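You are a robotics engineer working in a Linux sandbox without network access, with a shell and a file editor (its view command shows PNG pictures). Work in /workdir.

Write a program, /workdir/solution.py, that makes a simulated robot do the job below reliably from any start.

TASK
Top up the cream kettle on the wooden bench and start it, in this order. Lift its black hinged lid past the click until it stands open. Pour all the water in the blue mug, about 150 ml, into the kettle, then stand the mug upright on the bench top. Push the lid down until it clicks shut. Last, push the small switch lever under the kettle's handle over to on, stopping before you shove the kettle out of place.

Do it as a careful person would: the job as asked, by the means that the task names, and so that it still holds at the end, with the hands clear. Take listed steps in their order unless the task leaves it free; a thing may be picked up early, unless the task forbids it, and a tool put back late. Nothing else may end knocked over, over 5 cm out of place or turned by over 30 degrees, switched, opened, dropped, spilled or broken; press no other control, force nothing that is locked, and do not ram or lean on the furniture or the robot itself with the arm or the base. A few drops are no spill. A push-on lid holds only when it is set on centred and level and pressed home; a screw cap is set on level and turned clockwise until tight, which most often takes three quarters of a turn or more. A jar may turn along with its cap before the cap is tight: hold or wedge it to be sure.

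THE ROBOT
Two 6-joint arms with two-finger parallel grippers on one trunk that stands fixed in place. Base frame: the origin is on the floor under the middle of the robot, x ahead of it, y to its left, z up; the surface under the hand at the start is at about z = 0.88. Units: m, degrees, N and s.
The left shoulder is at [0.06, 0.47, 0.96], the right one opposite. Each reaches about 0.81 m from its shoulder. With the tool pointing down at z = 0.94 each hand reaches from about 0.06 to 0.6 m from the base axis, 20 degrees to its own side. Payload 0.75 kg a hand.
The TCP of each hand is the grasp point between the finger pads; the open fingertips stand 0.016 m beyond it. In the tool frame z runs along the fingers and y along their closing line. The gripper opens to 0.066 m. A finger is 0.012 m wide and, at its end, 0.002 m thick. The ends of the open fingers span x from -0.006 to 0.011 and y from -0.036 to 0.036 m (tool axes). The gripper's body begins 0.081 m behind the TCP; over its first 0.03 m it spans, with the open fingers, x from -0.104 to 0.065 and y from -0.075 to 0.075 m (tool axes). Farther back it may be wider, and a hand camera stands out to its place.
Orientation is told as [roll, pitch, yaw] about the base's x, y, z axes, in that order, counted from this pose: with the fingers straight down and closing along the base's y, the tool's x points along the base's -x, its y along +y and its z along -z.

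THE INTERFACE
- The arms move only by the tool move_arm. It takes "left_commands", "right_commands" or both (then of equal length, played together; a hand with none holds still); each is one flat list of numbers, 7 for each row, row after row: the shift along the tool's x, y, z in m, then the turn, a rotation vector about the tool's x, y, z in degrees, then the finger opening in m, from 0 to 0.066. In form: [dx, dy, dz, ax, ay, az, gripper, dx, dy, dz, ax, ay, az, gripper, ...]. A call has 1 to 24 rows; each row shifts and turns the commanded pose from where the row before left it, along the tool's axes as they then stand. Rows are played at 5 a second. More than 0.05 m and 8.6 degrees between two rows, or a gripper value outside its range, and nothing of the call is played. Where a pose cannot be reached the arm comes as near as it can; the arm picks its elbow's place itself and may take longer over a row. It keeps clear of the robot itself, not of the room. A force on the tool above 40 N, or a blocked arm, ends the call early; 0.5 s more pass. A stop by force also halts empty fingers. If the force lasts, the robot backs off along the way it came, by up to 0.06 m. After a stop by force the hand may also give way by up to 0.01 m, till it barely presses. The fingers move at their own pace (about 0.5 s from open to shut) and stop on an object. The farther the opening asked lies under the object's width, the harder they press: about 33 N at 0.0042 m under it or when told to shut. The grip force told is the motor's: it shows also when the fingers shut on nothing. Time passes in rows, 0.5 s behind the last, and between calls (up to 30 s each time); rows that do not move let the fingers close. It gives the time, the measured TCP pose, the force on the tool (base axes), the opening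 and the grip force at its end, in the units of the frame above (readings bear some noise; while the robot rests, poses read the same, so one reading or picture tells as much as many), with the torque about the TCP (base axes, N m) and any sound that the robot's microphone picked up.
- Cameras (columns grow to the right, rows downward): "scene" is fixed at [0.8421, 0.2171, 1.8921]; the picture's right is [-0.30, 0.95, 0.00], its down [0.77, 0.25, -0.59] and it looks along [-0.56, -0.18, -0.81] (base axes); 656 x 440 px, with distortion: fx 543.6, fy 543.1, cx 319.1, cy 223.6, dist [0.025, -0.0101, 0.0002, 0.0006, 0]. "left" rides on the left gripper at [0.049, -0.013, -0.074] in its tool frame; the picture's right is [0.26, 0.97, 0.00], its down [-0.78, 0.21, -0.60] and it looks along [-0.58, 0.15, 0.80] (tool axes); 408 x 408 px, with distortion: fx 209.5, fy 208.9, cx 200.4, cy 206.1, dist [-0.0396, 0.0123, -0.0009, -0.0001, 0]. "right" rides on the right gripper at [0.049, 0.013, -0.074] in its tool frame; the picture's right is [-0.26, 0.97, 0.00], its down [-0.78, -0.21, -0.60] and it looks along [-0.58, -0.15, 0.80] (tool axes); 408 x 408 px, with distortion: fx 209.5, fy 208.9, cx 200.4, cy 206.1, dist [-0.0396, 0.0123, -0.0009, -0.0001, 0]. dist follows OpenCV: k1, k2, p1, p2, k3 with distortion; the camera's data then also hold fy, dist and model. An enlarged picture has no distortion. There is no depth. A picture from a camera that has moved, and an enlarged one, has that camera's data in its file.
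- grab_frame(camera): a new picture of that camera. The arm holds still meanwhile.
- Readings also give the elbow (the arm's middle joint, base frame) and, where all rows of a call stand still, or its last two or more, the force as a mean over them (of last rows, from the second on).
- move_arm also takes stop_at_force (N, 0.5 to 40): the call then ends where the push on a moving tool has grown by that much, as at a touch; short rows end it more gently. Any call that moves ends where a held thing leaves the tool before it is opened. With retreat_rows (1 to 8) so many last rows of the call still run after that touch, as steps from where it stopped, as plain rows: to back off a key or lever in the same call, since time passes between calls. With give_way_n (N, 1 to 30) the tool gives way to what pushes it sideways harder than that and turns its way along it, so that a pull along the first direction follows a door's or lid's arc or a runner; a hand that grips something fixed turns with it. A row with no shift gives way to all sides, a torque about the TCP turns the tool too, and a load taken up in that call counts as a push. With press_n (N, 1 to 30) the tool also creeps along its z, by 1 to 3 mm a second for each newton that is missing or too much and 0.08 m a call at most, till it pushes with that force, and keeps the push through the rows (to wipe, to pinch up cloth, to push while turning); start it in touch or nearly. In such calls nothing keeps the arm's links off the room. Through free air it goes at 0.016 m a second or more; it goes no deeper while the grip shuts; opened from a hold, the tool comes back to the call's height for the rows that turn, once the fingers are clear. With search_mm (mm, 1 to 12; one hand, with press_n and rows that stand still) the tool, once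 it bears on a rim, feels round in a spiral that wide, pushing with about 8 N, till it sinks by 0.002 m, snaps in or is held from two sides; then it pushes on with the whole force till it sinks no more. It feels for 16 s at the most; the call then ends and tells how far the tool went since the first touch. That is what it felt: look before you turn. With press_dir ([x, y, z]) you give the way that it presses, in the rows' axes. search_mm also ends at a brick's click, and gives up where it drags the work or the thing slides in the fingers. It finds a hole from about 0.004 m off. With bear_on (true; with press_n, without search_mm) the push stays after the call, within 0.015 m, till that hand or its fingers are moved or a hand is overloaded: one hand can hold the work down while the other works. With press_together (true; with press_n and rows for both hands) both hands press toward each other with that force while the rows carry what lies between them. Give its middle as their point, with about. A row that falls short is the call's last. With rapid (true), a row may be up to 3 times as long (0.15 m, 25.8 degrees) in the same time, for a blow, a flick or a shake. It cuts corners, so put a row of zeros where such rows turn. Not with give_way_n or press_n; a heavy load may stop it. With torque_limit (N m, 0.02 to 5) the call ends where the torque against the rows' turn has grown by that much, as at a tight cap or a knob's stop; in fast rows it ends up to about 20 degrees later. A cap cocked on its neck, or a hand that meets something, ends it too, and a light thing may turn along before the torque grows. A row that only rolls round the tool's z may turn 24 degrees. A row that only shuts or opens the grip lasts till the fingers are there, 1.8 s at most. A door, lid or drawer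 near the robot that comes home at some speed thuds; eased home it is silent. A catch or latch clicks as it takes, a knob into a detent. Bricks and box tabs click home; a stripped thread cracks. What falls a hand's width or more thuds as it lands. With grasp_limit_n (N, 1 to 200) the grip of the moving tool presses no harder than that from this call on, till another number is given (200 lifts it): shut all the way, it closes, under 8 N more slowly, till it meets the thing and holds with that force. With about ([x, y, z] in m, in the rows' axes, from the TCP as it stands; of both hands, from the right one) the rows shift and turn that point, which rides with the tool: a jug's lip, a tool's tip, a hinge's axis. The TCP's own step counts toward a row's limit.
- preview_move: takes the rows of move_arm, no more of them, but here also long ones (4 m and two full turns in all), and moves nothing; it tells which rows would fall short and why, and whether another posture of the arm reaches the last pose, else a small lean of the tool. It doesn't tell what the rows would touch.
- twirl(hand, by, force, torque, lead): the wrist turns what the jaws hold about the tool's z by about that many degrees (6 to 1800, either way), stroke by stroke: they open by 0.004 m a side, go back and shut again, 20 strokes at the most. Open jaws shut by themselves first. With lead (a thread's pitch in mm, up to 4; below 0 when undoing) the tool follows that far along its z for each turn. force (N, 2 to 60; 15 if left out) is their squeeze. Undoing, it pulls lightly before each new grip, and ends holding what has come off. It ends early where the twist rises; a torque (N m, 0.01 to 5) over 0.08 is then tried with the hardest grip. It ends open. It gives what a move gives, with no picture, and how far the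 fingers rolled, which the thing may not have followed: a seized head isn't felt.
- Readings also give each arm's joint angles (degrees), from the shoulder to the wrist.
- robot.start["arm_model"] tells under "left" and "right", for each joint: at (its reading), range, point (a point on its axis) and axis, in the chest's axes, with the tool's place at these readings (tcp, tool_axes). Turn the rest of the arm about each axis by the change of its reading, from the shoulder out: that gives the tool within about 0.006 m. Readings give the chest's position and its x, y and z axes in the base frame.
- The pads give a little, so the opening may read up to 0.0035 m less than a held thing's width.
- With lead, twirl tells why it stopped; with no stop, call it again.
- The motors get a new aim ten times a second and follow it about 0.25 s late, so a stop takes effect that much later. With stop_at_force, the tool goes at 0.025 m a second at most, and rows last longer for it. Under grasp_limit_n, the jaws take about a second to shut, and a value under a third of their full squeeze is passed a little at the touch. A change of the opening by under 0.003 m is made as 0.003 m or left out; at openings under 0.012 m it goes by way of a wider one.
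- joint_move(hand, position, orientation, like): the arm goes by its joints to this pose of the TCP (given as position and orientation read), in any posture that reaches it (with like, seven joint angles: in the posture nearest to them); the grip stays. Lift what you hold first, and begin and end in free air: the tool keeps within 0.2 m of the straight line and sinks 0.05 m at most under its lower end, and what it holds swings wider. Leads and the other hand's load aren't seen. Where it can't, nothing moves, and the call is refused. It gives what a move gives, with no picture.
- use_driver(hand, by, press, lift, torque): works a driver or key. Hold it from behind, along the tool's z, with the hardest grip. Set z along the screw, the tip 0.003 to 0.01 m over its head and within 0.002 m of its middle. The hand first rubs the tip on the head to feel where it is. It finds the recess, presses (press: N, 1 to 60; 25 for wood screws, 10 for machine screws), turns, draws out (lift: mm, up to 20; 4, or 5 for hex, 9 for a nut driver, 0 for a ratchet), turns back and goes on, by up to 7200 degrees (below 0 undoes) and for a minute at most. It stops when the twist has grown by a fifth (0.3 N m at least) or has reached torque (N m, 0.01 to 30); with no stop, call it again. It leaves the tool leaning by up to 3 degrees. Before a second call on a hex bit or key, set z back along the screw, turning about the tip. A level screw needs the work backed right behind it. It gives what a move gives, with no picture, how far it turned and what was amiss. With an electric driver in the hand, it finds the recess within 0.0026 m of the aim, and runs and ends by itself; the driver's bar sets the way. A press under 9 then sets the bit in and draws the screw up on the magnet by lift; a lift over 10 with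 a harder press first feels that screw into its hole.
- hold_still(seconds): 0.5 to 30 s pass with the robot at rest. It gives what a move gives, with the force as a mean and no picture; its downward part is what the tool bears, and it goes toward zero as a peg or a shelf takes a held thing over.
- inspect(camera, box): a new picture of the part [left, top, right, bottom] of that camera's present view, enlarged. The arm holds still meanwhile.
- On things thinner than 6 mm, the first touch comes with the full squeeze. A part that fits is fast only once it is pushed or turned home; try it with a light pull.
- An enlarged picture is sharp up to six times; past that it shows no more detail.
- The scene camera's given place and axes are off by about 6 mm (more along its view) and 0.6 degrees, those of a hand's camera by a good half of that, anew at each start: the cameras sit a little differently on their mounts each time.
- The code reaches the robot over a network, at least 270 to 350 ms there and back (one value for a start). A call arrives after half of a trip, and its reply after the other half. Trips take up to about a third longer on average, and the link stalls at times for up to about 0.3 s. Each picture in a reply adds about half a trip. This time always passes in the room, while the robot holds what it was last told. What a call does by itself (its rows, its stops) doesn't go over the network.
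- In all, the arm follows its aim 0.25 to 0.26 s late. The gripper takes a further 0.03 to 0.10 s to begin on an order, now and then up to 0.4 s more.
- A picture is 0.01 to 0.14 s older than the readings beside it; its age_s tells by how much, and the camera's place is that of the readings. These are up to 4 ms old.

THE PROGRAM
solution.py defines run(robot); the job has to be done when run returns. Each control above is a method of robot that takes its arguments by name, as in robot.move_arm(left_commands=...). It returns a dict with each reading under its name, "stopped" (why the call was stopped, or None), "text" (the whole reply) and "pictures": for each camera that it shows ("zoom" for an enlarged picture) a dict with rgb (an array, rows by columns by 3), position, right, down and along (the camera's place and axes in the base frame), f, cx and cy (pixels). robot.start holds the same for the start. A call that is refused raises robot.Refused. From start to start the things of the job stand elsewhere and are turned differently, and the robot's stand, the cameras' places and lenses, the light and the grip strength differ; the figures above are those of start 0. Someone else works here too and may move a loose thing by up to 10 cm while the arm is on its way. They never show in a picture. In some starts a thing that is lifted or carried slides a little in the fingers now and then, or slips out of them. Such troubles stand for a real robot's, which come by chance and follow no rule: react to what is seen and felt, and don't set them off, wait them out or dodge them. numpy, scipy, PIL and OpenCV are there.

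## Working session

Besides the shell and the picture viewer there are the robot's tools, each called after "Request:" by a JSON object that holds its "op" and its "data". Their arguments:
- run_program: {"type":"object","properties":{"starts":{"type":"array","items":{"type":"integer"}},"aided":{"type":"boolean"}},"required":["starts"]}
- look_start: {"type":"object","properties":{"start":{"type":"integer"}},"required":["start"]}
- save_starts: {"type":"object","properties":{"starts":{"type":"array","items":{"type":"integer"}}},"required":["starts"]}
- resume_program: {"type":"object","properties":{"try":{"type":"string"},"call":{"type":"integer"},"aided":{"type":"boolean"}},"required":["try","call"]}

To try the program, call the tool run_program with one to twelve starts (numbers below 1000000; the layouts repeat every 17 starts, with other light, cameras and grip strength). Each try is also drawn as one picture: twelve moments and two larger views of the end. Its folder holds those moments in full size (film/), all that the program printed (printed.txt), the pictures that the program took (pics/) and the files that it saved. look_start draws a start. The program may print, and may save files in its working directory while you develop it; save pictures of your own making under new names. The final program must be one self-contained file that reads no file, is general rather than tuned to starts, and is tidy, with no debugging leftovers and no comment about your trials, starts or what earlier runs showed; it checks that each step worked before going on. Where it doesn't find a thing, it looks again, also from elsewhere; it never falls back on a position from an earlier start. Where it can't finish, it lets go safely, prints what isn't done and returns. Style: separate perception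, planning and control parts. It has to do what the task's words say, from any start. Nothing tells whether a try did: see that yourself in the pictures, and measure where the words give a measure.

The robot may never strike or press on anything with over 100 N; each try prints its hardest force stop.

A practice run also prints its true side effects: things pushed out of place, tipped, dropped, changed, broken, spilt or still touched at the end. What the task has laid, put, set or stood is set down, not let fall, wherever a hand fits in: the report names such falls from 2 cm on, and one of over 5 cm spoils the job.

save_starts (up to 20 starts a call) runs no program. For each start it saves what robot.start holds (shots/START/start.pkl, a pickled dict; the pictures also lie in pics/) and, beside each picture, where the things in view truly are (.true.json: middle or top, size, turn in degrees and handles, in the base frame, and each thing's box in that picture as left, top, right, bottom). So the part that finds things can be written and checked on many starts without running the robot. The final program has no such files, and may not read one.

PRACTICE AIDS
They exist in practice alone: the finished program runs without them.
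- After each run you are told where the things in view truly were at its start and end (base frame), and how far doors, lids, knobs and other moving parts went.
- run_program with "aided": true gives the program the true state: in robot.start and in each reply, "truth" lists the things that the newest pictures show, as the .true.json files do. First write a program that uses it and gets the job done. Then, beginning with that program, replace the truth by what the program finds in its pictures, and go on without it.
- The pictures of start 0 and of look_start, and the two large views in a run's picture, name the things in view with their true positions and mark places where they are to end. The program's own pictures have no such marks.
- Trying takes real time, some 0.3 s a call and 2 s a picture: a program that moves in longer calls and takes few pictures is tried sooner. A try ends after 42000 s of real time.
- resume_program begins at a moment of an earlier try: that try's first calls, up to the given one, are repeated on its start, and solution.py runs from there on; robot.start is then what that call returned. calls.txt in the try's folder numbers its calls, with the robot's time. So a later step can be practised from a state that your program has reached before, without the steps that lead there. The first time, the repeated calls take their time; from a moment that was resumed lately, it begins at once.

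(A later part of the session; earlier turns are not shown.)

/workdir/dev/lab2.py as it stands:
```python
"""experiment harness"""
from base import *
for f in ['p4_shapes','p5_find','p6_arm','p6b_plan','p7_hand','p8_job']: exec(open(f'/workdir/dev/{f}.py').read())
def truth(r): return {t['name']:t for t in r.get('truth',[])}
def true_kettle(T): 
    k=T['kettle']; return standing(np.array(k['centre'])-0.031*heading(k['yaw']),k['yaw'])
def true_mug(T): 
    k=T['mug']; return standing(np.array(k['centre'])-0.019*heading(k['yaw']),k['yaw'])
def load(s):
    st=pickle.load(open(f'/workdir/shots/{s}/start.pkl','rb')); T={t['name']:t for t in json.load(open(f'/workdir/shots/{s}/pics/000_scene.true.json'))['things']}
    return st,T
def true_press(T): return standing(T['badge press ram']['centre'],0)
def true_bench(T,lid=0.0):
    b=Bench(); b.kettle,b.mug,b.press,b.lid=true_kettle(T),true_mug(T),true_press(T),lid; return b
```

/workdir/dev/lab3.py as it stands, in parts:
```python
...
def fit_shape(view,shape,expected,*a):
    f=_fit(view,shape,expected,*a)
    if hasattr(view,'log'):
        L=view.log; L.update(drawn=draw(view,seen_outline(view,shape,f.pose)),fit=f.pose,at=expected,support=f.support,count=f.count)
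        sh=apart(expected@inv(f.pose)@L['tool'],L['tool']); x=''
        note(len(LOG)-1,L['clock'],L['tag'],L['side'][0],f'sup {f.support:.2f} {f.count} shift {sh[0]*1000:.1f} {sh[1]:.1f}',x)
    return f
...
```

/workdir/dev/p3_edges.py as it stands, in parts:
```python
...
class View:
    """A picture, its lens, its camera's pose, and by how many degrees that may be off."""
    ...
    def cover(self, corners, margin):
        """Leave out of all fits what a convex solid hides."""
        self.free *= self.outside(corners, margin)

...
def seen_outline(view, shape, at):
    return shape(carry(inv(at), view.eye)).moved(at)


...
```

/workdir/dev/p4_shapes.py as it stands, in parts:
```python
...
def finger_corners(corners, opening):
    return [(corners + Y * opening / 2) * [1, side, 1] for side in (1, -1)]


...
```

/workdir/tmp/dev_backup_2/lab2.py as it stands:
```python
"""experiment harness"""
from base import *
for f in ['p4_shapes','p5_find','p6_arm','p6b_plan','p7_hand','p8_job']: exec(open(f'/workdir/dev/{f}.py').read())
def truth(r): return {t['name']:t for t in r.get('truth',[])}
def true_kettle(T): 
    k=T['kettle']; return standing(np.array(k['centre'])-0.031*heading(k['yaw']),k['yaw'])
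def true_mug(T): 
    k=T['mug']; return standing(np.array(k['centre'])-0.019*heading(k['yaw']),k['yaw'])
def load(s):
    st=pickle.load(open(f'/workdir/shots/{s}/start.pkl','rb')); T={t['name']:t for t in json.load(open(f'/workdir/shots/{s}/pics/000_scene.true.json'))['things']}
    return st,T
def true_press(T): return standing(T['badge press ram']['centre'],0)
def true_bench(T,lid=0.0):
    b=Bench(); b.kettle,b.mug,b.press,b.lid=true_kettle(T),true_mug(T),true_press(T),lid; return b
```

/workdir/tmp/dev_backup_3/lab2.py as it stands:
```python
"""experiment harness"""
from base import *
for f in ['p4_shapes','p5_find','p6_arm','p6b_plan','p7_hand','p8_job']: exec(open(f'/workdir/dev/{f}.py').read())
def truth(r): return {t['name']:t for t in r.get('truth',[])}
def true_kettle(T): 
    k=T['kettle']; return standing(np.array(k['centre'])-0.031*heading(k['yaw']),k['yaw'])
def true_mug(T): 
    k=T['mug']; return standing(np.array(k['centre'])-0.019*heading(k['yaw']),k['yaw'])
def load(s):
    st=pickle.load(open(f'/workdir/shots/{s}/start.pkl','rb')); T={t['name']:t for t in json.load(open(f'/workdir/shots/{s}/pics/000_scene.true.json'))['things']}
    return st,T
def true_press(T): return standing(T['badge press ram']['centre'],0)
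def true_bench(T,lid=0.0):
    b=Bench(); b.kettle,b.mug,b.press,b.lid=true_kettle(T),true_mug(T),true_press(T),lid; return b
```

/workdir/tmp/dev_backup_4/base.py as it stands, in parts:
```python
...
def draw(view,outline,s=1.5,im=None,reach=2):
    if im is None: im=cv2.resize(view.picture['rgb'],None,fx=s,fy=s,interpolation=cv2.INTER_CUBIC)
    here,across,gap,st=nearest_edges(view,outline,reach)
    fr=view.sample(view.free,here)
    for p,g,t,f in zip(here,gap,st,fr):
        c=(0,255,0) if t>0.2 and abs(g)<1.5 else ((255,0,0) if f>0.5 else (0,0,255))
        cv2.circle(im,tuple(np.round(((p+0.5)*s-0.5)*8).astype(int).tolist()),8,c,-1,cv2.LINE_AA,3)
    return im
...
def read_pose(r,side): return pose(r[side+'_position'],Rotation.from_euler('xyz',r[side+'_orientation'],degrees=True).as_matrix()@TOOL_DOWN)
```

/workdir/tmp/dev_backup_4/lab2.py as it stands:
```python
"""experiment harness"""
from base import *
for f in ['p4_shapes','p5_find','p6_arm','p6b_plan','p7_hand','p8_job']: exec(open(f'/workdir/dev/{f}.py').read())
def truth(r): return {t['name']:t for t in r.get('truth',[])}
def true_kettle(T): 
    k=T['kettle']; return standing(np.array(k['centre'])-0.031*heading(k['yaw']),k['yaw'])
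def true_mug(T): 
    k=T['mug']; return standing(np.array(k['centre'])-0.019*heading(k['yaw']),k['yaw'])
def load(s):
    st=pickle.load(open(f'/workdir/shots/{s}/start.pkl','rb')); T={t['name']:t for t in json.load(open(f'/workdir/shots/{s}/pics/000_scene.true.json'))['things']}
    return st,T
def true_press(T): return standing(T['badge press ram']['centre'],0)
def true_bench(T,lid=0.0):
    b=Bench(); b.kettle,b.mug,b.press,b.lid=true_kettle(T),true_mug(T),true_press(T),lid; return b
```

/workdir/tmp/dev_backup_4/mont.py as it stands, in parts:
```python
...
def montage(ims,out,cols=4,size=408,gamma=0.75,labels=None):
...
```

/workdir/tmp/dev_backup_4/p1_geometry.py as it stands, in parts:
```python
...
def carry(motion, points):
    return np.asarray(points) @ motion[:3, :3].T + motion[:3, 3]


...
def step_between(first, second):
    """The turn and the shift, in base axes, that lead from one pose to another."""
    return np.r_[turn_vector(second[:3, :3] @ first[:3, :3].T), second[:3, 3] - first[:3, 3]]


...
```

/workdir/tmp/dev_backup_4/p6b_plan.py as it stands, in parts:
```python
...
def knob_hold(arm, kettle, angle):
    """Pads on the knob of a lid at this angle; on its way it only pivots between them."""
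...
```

View /workdir/tmp/a.png

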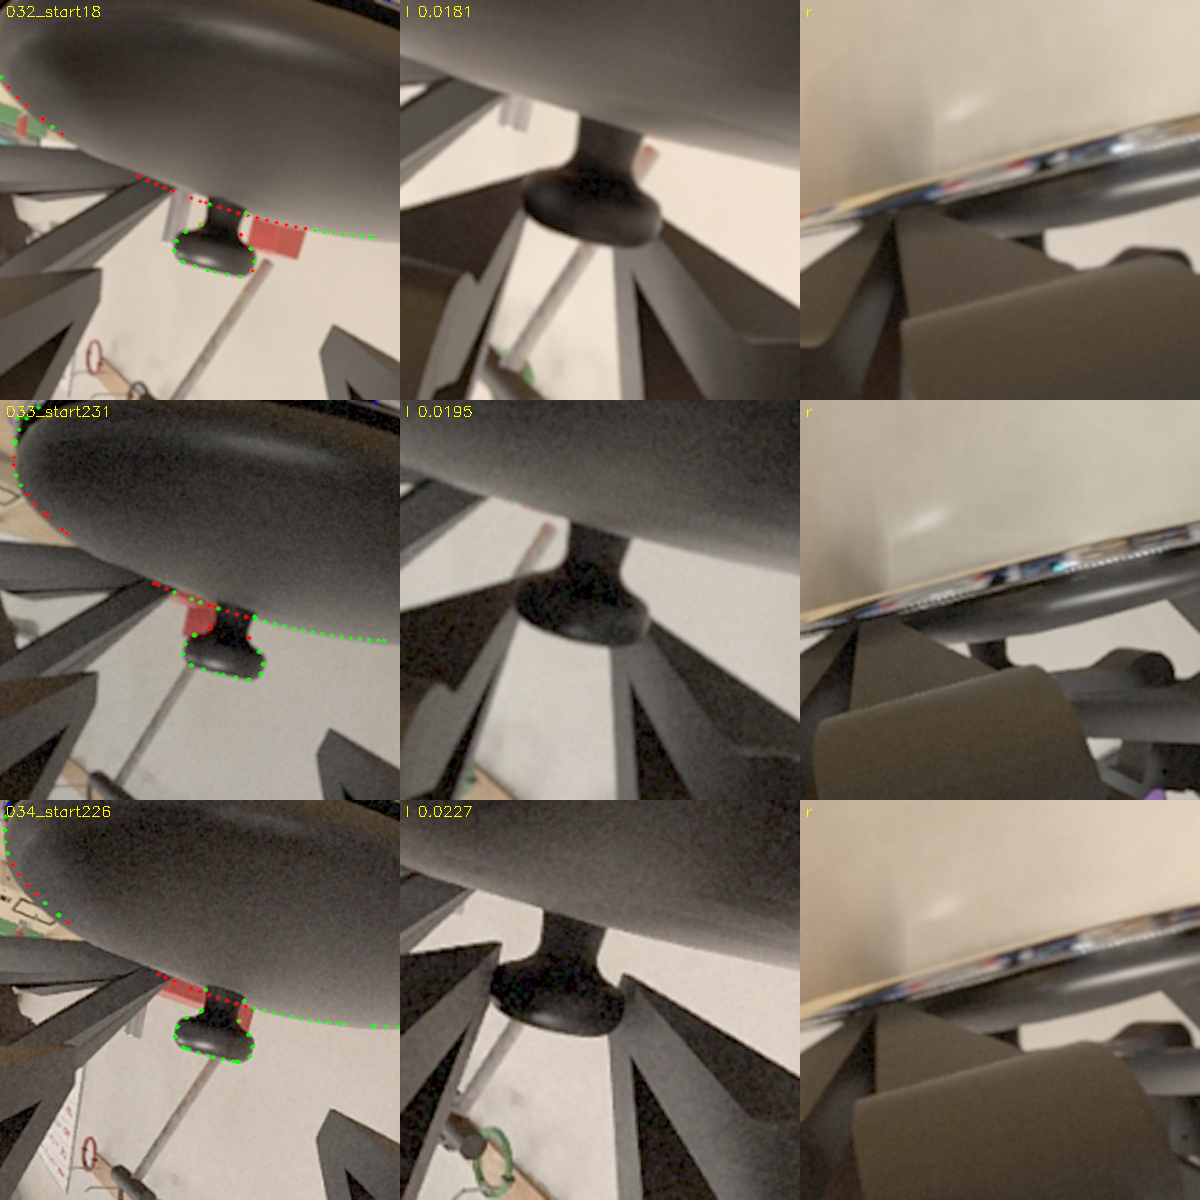

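```bash
cd /workdir/dev; cat > tknob.py <<'E'
from lab2 import *
np.set_printoptions(precision=1)
ims=[]
for r,o in (('032_start18','031_start18'),('033_start231','031_start231'),('034_start226','031_start226')):
    a,b=pickle.load(open(f'../runs/{r}/ims.pkl','rb')); L=pickle.load(open(f'../runs/{o}/log.pkl','rb')); l=L[6]; w=float(b[0].split()[1])
    given=inv(l['read'])@View(l['pic']).camera
    print(o,'f',l['pic']['f'],'mount-given',step_between(given,l['mount'])*[1,1,1,1000,1000,1000])
    K=l['kettle']; tool=K@inv(l['fit'])@l['tool']; print('  pre-grasp knob in tool',carry(inv(tool)@K,KNOB)*1000,'shift in tool axes',(inv(l['tool'])@tool)[:3,3]*1000)
    v=View({**l['pic'],'rgb':a[0]}); v.camera=l['mount']
    ff=fit_shape(v,partial(fingers_outline,opening=w),np.eye(4),v.eye,[0.3]*3+[0.003]*3,15); print('  fingers',round(ff.support,2),carry(ff.pose,PAD)*1000)
    im=draw(v,seen_outline(v,partial(fingers_outline,opening=w),np.eye(4)),s=3)
    for finger in finger_corners(np.r_[FINGER,FINGER_ROOT],w): v.cover(finger,2)
    arm=Arm(load(0)[0],'left'); exp=inv(knob_hold(arm,K,0))@K
    f=fit_shape(v,partial(kettle_outline,lid=0.0),exp,PAD,[2]*3+[0.006]*3,45); print('  grip: knob in tool',carry(f.pose,KNOB)*1000,round(f.support,2),f.count)
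    ims.append(draw(v,seen_outline(v,partial(kettle_outline,lid=0.0),f.pose),s=3,im=im)[:900,150:1050])
montage(ims,'/workdir/tmp/a.png',cols=3,size=540,gamma=0.55)
E
python3 tknob.py
```

```text
031_start18 f 209.5 mount-given [ 0.1  0.5 -0.  -2.8 -1.7 -2. ]
  pre-grasp knob in tool [ 8.8 -4.5 36.3] shift in tool axes [4.3 2.7 1.3]
  fingers 0.87 [ 0.5 -1.2  7. ]
  grip: knob in tool [5.1 0.4 9. ] 0.75 51
031_start231 f 209.5 mount-given [-0.   0.2  0.2 -2.8 -1.4 -1.1]
  pre-grasp knob in tool [ 9.8 -1.7 34.3] shift in tool axes [3.1 1.  1.9]
  fingers 0.76 [-0.5 -1.6  6.9]
  grip: knob in tool [ 4.3 -1.2  9.4] 0.62 55
031_start226 f 209.5 mount-given [-0.3 -0.   0.2 -3.4  3.6 -2.2]
  pre-grasp knob in tool [11.6  0.  38.7] shift in tool axes [ 1.   0.1 -0.3]
  fingers 0.88 [ 4.1 -0.1  7.3]
  grip: knob in tool [ 4.4 -0.1  8. ] 0.77 67
```

View /workdir/tmp/a.png

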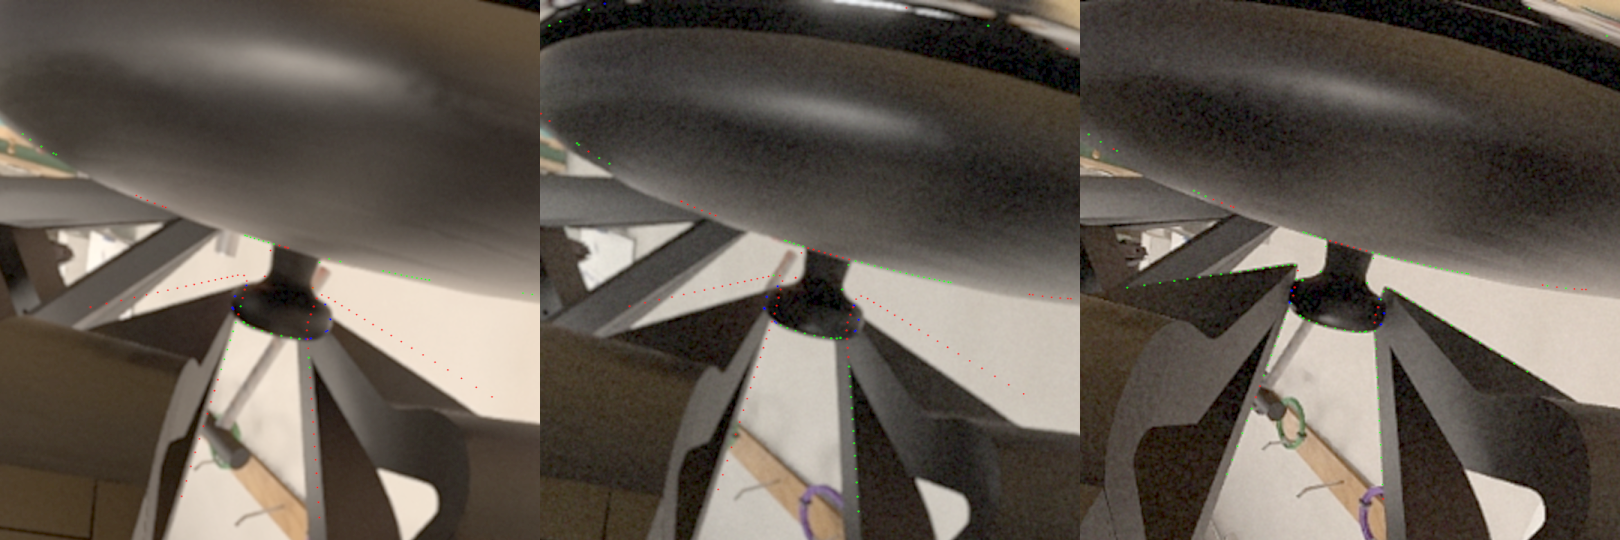

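```bash
cd /workdir/dev; cat > tmount.py <<'E'
from lab2 import *
np.set_printoptions(precision=1)
ims=[];lab=[]
for s in eval(sys.argv[1]):
    st,T=load(s)
    for side in sys.argv[2:]:
        v=View(st['pictures'][side]); read=read_pose(st,side)
        f=fit_shape(v,fingers_outline,read,v.eye,[0.3]*3+[0.003]*3,15)
        print(s,side,round(f.support,2),f.count,step_between(inv(read)@v.camera,inv(f.pose)@v.camera)*[1,1,1,1000,1000,1000])
        ims.append(draw(v,seen_outline(v,fingers_outline,f.pose),s=2)); lab.append(f'{s} {side}')
montage(ims[:8],'/workdir/tmp/a.png',cols=4,size=450,gamma=0.55,labels=lab)
E
python3 tmount.py "[231,232,202,248,216,226,1,201]" left
```

```text
231 left 0.47 36 [-0.   0.   0.   3.7 -0.7  1.5]
232 left 0.49 37 [-0.  -0.  -0.   0.1  0.8 -0.3]
202 left 0.68 53 [ 0.   0.   0.   6.7 -4.4 -1.9]
248 left 0.72 55 [ 0.  -0.   0.1 -5.  -0.7  5.4]
216 left 0.81 63 [-0.   0.  -0.   4.4 -0.1 -3. ]
226 left 0.96 73 [-0.1 -0.   0.  -1.3  4.5 -2.1]
1 left 0.96 75 [ 0.1  0.  -0.1  1.2 -0.5  1.6]
201 left 0.94 73 [-0.   0.  -0.   3.5 -0.5 -3.3]
```

View /workdir/tmp/a.png

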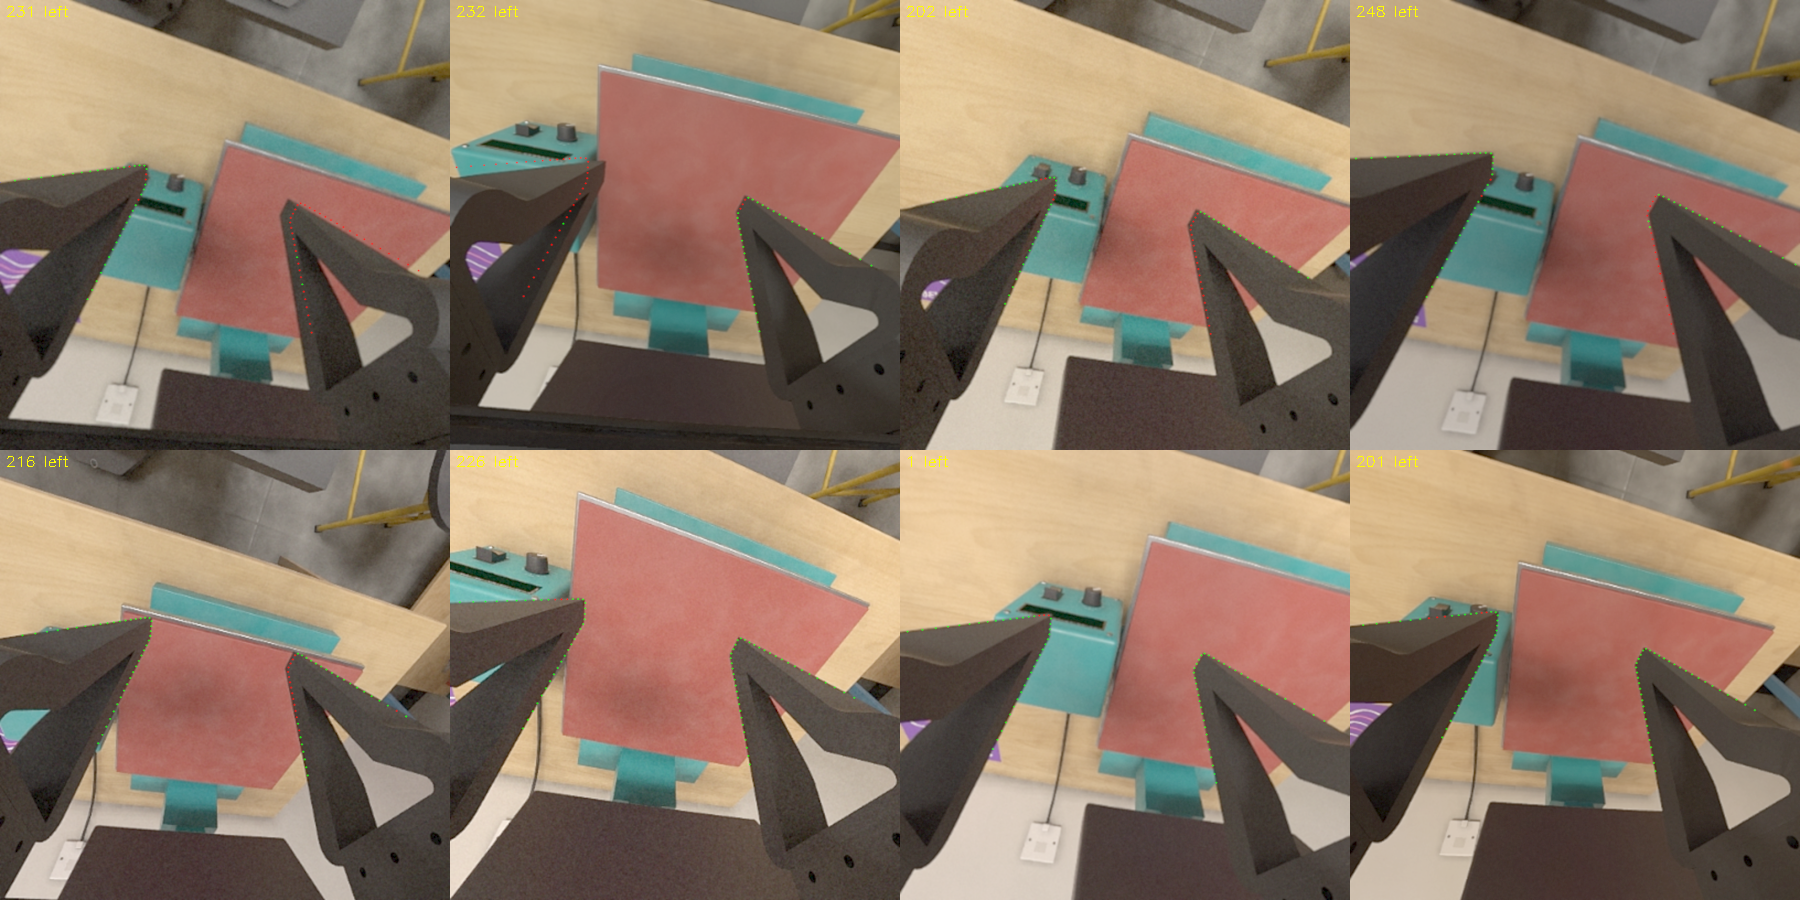

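```bash
cd /workdir; cp tmp/solution_lab3.py solution.py; cat solution.py; cat tmp/faults.json; wc -l dev/p*.py; cat dev/p0_head.py dev/p1_geometry.py dev/p3_edges.py
```

```text
import sys; sys.path.insert(0,'/workdir/dev')
from lab3 import run
{}
   14 dev/p0_head.py
  103 dev/p1_geometry.py
  296 dev/p3_edges.py
  124 dev/p4_shapes.py
  114 dev/p5_find.py
  110 dev/p6_arm.py
  247 dev/p6b_plan.py
  164 dev/p7_hand.py
  396 dev/p8_job.py
 1568 total
import itertools
from contextlib import contextmanager, suppress
from functools import partial
from typing import NamedTuple

import cv2
import numpy as np
from numpy.linalg import inv
from scipy.linalg import block_diag
from scipy.ndimage import gaussian_filter1d, map_coordinates, maximum_filter
from scipy.spatial import ConvexHull
from scipy.spatial.transform import Rotation

BENCH_Z = 0.88
# ---------------------------------------------------------------------------
# Geometry helpers. A pose is a 4 x 4 matrix; angles are in degrees.
# ---------------------------------------------------------------------------

X, Y, Z = np.eye(3)
TOOL_DOWN = np.diag([-1.0, 1.0, -1.0])


def unit(v):
    v = np.asarray(v, float)
    return v / np.maximum(np.linalg.norm(v, axis=-1, keepdims=True), 1e-12)


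def turn(axis, angle):
    return Rotation.from_rotvec(unit(axis) * np.radians(angle)).as_matrix()


def turn_vector(rotation):
    return Rotation.from_matrix(rotation).as_rotvec(degrees=True)


def turn_by(vector):
    return Rotation.from_rotvec(vector, degrees=True).as_matrix()


def pose(place=(0.0, 0.0, 0.0), rotation=np.eye(3)):
    matrix = np.eye(4)
    matrix[:3, :3], matrix[:3, 3] = rotation, place
    return matrix


def swing(pivot, rotation):
    """The rigid motion that turns everything about a point."""
    return pose(pivot - rotation @ pivot, rotation)


def carry(motion, points):
    return np.asarray(points) @ motion[:3, :3].T + motion[:3, 3]


def heading(angle):
    return np.array([np.cos(np.radians(angle)), np.sin(np.radians(angle)), 0.0])


def azimuth(vector):
    return np.degrees(np.arctan2(vector[1], vector[0]))


def wrap(angle):
    return (angle + 180.0) % 360.0 - 180.0


def aim(bearing, dip, roll=0.0):
    """Tool axes with the fingers pointing along a bearing, so far below level."""
    return turn(Z, bearing) @ turn(Y, dip - 90.0) @ TOOL_DOWN @ turn(Z, roll)


def step_between(first, second):
    """The turn and the shift, in base axes, that lead from one pose to another."""
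    return np.r_[turn_vector(second[:3, :3] @ first[:3, :3].T), second[:3, 3] - first[:3, 3]]


def nudged(at, step):
    return pose(at[:3, 3] + step[3:], turn_by(step[:3]) @ at[:3, :3])


def blend(first, second, share):
    return nudged(first, share * step_between(first, second))


def apart(first, second):
    """Distance and angle between two poses."""
    step = step_between(first, second)
    return np.linalg.norm(step[3:]), np.linalg.norm(step[:3])


def tilt_of(at):
    return np.degrees(np.arccos(np.clip(at[2, 2], -1, 1)))


def standing(place, yaw):
    """Pose of a thing that stands upright on the bench."""
    return pose([place[0], place[1], BENCH_Z], turn(Z, yaw))


def placed(spot, point, rotation):
    """The pose with these axes that brings a spot of its own frame to a point."""
    return pose(point - rotation @ spot, rotation)


def stepped(poses, length, angle):
    """A path through these poses in short steps, without the first pose."""
    path = []
    for start, end in zip(poses, poses[1:]):
        distance, turned = apart(start, end)
        count = int(max(1, np.ceil(distance / length), np.ceil(turned / angle)))
        path += [blend(start, end, share) for share in np.arange(1, count + 1) / count]
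    return path


def rest_of(path, at):
    """A path from that pose on which is nearest to this one."""
    return path[np.argmin([np.hypot(*np.divide(apart(at, other), (0.003, 1.0))) for other in path]):]
# ---------------------------------------------------------------------------
# Perception: outlines of shapes, and fitting them to pictures.
# ---------------------------------------------------------------------------

DARK, CREAM, BLUE, WHITE = range(4)


class Outline(NamedTuple):
    """Points on a thing's edges, the ways along and out across each, and the colour inside."""
    points: np.ndarray
    along: np.ndarray
    outward: np.ndarray
    colour: np.ndarray

    def only(self, keep):
        return Outline(*(field[keep] for field in self))

    def moved(self, motion):
        back = motion[:3, :3].T
        return Outline(carry(motion, self.points), self.along @ back, self.outward @ back, self.colour)


def joined(*outlines):
    return Outline(*(np.concatenate(fields) for fields in zip(*outlines)))


class Surface:
    """Pairs of neighbouring surface points; the silhouette runs between those that face apart."""

    def __init__(self, grids, colour):
        ends = [np.concatenate(grid, axis=-1) for grid in grids]
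        self.first = np.concatenate([part.reshape(-1, 6) for g in ends for part in (g[:-1], g[:, :-1])])
        self.second = np.concatenate([part.reshape(-1, 6) for g in ends for part in (g[1:], g[:, 1:])])
        self.colour = colour

    def silhouette(self, eye):
        a, b = (((eye - end[:, :3]) * end[:, 3:]).sum(1) for end in (self.first, self.second))
        cross = a * b < 0
        share = (a[cross] / (a[cross] - b[cross]))[:, None]
        found = self.first[cross] + share * (self.second[cross] - self.first[cross])
        points, normals = found[:, :3], unit(found[:, 3:])
        return Outline(points, unit(np.cross(points - eye, normals)), normals,
                       np.full(len(points), self.colour))


def turned_surface(profile, colour, around=72, step=0.006):
    """A solid of revolution from its (radius, height) corners, listed from the bottom up."""
    rows = []
    for start, end in zip(np.array(profile[:-1]), np.array(profile[1:])):
        along = unit(end - start)
        for share in np.linspace(0, 1, int(np.linalg.norm(end - start) / step) + 2):
            rows.append([*(start + share * (end - start)), along[1], -along[0]])
    radius, height, out, up = np.array(rows).T[:, :, None, None]
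    spokes = np.array([heading(a) for a in np.linspace(0, 360, around + 1)])
    return Surface([(radius * spokes + height * Z, out * spokes + up * Z)], colour)


def spaced(path, step):
    """Points at even steps along a line of corners."""
    path = np.array(path, float)
    length = np.r_[0, np.cumsum(np.linalg.norm(np.diff(path, axis=0), axis=1))]
    at = np.linspace(0, length[-1], int(length[-1] / step) + 2)
    return np.stack([np.interp(at, length, column) for column in path.T], axis=1)


def tube_surface(path, radius, colour, step=0.005):
    """A round bar along a path that lies in the x-z plane."""
    line = spaced(path, step)
    side = np.cross(unit(np.gradient(line, axis=0)), Y)
    angle = np.linspace(0, 2 * np.pi, 13)[None, :, None]
    normals = np.cos(angle) * side[:, None] + np.sin(angle) * Y
    return Surface([(line[:, None] + radius * normals, normals)], colour)


def hull_surface(corners, colour, step=0.003):
    """The convex solid with these corners."""
    hull = ConvexHull(corners)
    grids = []
    for face, neighbours in enumerate(hull.neighbors):
        for other in neighbours[neighbours > face]:
            normals = hull.equations[[face, other], :3]
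            if normals[0] @ normals[1] < 0.9999:
                edge = np.intersect1d(hull.simplices[face], hull.simplices[other])
                line = spaced(hull.points[edge], step)
                line = (line[:-1] + line[1:]) / 2
                grids.append((np.stack([line, line], 1), np.broadcast_to(normals, (len(line), 2, 3))))
    return Surface(grids, colour)


def box_corners(low, high):
    return np.array(list(itertools.product(*zip(low, high))))


def box_points(low, high, step=0.015):
    axes = [np.linspace(a, b, int((b - a) / step) + 2) for a, b in zip(low, high)]
    return np.stack(np.meshgrid(*axes), axis=-1).reshape(-1, 3)


def ring(radius, height, colour, around=72):
    """A level circle with the colour inside it."""
    out = np.array([heading(a) for a in np.arange(0, 360, 360 / around)])
    return Outline(radius * out + height * Z, np.cross(Z, out), out, np.full(around, colour))


def near_side(circle, eye):
    return (unit((eye - circle.points) * [1, 1, 0]) * circle.outward).sum(1) > 0.15


def seam(radius, height, colour, eye, around=72):
    """The near side of a circle round a turned body, with the colour below it."""
    circle = ring(radius, height, colour, around)
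    return circle._replace(outward=np.tile(Z, (around, 1))).only(near_side(circle, eye))


def unhidden(outline, eye, profile, reach=0.26):
    """The part of an outline that a turned body with this profile does not hide."""
    steps = np.arange(0.004, reach, 0.004)[None, :, None]
    rays = outline.points[:, None] + steps * unit(eye - outline.points)[:, None]
    radius, height = np.array(profile).T
    body = np.interp(rays[..., 2], height, radius, left=0, right=0) - 0.0008
    return outline.only(~(np.hypot(rays[..., 0], rays[..., 1]) < body).any(1))


def shrunk(picture, times):
    """A smaller picture, in which the soft edges of near things are sharp."""
    return {**picture, "rgb": cv2.resize(picture["rgb"], None, fx=1 / times, fy=1 / times, interpolation=cv2.INTER_AREA),
            "f": picture["f"] / times, "fy": picture.get("fy", picture["f"]) / times,
            "cx": (picture["cx"] + 0.5) / times - 0.5, "cy": (picture["cy"] + 0.5) / times - 0.5}


class View:
    """A picture, its lens, its camera's pose, and by how many degrees that may be off."""

    def __init__(self, picture, error=0.7):
        self.picture, self.error = picture, error
        self.camera = pose(picture["position"], Rotation.from_matrix(
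            np.array([picture[axis] for axis in ("right", "down", "along")]).T).as_matrix())
        rgb = cv2.GaussianBlur(picture["rgb"].astype(np.float32), (0, 0), 0.9)
        total = rgb.sum(2) + 24.0
        self.light = np.log(total / np.percentile(total, 90))
        self.blue = (rgb[..., 2] - rgb[..., 0]) / total
        self.green = (rgb[..., 1] - rgb[..., 0]) / total
        self.height, self.width = total.shape
        self.free = np.zeros(total.shape, np.float32)
        self.free[3:-3, 3:-3] = 1.0

    @property
    def eye(self):
        return self.camera[:3, 3]

    def pixels(self, points):
        local = (np.asarray(points) - self.eye) @ self.camera[:3, :3]
        depth = np.maximum(local[..., 2], 0.005)
        x, y = np.clip(local[..., 0] / depth, -2, 2), np.clip(local[..., 1] / depth, -2, 2)
        k1, k2, p1, p2, _ = self.picture.get("dist", np.zeros(5))
        r2 = x * x + y * y
        scale = 1 + k1 * r2 + k2 * r2 * r2
        u = x * scale + 2 * p1 * x * y + p2 * (r2 + 2 * x * x)
        v = y * scale + p1 * (r2 + 2 * y * y) + 2 * p2 * x * y
        focal = self.picture["f"]
        return np.stack([focal * u + self.picture["cx"],
                         self.picture.get("fy", focal) * v + self.picture["cy"]], axis=-1)

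    def shows(self, points, margin=0):
        column, row = np.moveaxis(self.pixels(points), -1, 0)
        return (((np.asarray(points) - self.eye) @ self.camera[:3, 2] > 0.02) & (column > margin) & (row > margin)
                & (column < self.width - margin) & (row < self.height - margin))

    @staticmethod
    def sample(layer, pixels):
        flat = pixels.reshape(-1, 2)
        values = map_coordinates(layer, [flat[:, 1], flat[:, 0]], order=1, mode="nearest")
        return values.reshape(pixels.shape[:-1])

    def outside(self, corners, margin):
        """The pixels that lie more than a margin off a convex solid."""
        solid = np.zeros(self.free.shape, np.uint8)
        cv2.fillConvexPoly(solid, cv2.convexHull(np.round(self.pixels(corners)).astype(np.int32)), 1)
        return cv2.dilate(solid, np.ones((2 * margin + 1,) * 2, np.uint8)) == 0

    def cover(self, corners, margin):
        """Leave out of all fits what a convex solid hides."""
        self.free *= self.outside(corners, margin)

    def trace(self, outline):
        """Each outline point's pixel, and the direction across the edge there."""
        here = self.pixels(outline.points)
        across = unit(self.pixels(outline.points + 2e-4 * outline.along) - here)[:, ::-1] * [1, -1]
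        outward = self.pixels(outline.points + 2e-4 * outline.outward) - here
        return here, across * np.sign((across * outward).sum(1, keepdims=True))

    def contrast(self, pixels, across, colour, gap=1.3):
        """From 0 to 1: how much the picture looks like the expected edge at these pixels."""
        inner, outer = pixels - gap * across, pixels + gap * across
        light_in, blue_in = self.sample(self.light, inner), self.sample(self.blue, inner)
        lighter = self.sample(self.light, outer) - light_in
        bluer = self.sample(self.blue, outer) - blue_in
        dark = lighter / 0.5 * np.clip((-0.15 - light_in) / 0.4, 0, 1)
        cream = np.hypot(lighter / 0.4, bluer / 0.07) * np.clip((light_in + 1.1) / 0.4, 0, 1) - 0.1
        blue = (lighter / 1.0 - bluer / 0.16) * np.clip((blue_in + 0.14) / 0.08, 0, 1)
        white = -lighter / 0.35 * np.clip((blue_in + 0.14) / 0.06, 0, 1) * np.clip((light_in + 0.9) / 0.4, 0, 1)
        strength = np.maximum(np.choose(colour, [dark, cream, blue, white]), 0)
        return strength / (0.6 + strength) * self.sample(self.free, pixels)

    def balance(self, outline, slack):
        """Above zero where more speaks for an outline, give or take some pixels, than against it."""
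        here, across = self.trace(outline)
        offsets = np.linspace(-slack, slack, 3)[None, :, None]
        best = self.contrast(here[:, None] + offsets * across[:, None], across[:, None], outline.colour[:, None]).max(1)
        return (best - 0.25 * self.sample(self.free, here)).sum()


class Fit(NamedTuple):
    """A shape's pose, the share and number of its edge points that agree, and the pose's covariance."""
    pose: np.ndarray
    support: float
    count: int
    doubt: np.ndarray


def seen_outline(view, shape, at):
    return shape(carry(inv(at), view.eye)).moved(at)


def nearest_edges(view, outline, reach):
    """Offset in pixels to the likeliest edge across each outline point, and its contrast."""
    here, across = view.trace(outline)
    offsets = np.arange(-reach - 1.0, reach + 1.01, 0.5)
    profile = view.contrast(here[:, None] + offsets[None, :, None] * across[:, None],
                            across[:, None], outline.colour[:, None])
    before, middle, after = profile[:, :-2], profile[:, 1:-1], profile[:, 2:]
    peaks = np.where((middle >= before) & (middle > after), middle, 0.0)
    best = (peaks * np.exp(-0.5 * (offsets[1:-1] / reach) ** 2)).argmax(1)
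    rows = np.arange(len(best))
    low, top, high = before[rows, best], middle[rows, best], after[rows, best]
    fine = np.clip(0.25 * (high - low) / np.maximum(2 * top - low - high, 1e-6), -0.25, 0.25)
    return here, across, offsets[best + 1] + fine, peaks[rows, best] * view.sample(view.free, here)


def refine(view, shape, start, expected, pivot, spread, reaches=(9, 6, 4, 3, 2, 2)):
    """Move a shape onto the picture's edges; spread says how far from expected it may well be."""
    spread = np.array(spread, float)

    def motion(steps):
        return pose(steps[3:] * spread[3:]) @ swing(pivot, turn_by(steps[:3] * spread[:3]))

    offset = start @ inv(expected)
    steps = np.r_[turn_vector(offset[:3, :3]), carry(offset, pivot) - pivot] / spread
    for reach in reaches:
        at = motion(steps) @ expected
        outline = seen_outline(view, shape, at)
        here, across, gap, strength = nearest_edges(view, outline, reach)
        points = carry(inv(motion(steps)), outline.points)
        slope = np.stack([((view.pixels(carry(motion(steps + 0.01 * one), points)) - here) * across).sum(1)
                          for one in np.eye(6)], axis=1) / 0.01
        change = np.zeros(6)
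        for scale in (reach, reach / 2, reach / 3, reach / 3):
            weight = 0.25 * strength ** 2 / (1 + ((gap - slope @ change) / scale) ** 2) ** 2
            evidence = slope.T @ (weight[:, None] * slope)
            change = np.linalg.solve(evidence + np.eye(6), slope.T @ (weight * gap) - steps)
        steps = steps + change
    at = motion(steps) @ expected
    here, _, gap, strength = nearest_edges(view, seen_outline(view, shape, at), 2)
    agree = int(((strength > 0.2) & (np.abs(gap) < 1.5)).sum())
    return Fit(at, agree / max(view.sample(view.free, here).sum(), 1.0), agree,
               inv(evidence + 0.1 * np.eye(6)) * np.outer(spread, spread))


def shifted_guesses(view, shape, expected, radius, count):
    """Poses at which the shape, slid across the picture by up to radius pixels, matches best."""
    outline = seen_outline(view, shape, expected)
    outline = outline.only(view.shows(outline.points, margin=-radius))
    if len(outline.points) < 10:
        return []
    outline = outline.only(slice(None, None, max(1, len(outline.points) // 160)))
    here, across = view.trace(outline)
    steps = np.arange(-radius, radius + 1, 3.0)
    shifts = np.stack(np.meshgrid(steps, steps), axis=-1)
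    score = view.contrast(here + shifts[:, :, None], across, outline.colour, gap=3.0).sum(2)
    peaks = np.argwhere(score == maximum_filter(score, size=5))
    middle = outline.points.mean(0)
    sideways = np.linalg.svd((middle - view.eye)[None])[2][1:]
    slope = (view.pixels(middle + 1e-3 * sideways) - view.pixels(middle)) / 1e-3
    guesses = []
    for row, column in sorted(peaks, key=lambda peak: -score[tuple(peak)])[:count]:
        target = middle + np.linalg.solve(slope.T, shifts[row, column]) @ sideways
        bend = np.cross(unit(middle - view.eye), unit(target - view.eye))
        guesses.append(swing(view.eye, turn_by(np.degrees(bend))) @ expected)
    return guesses


def fit_shape(view, shape, expected, pivot, spread, radius):
    """The best of several fits that begin round the expected pose."""
    starts = [expected] + shifted_guesses(view, shape, expected, radius, 3)
    return max((refine(view, shape, start, expected, pivot, spread) for start in starts),
               key=lambda fit: fit.count)
```

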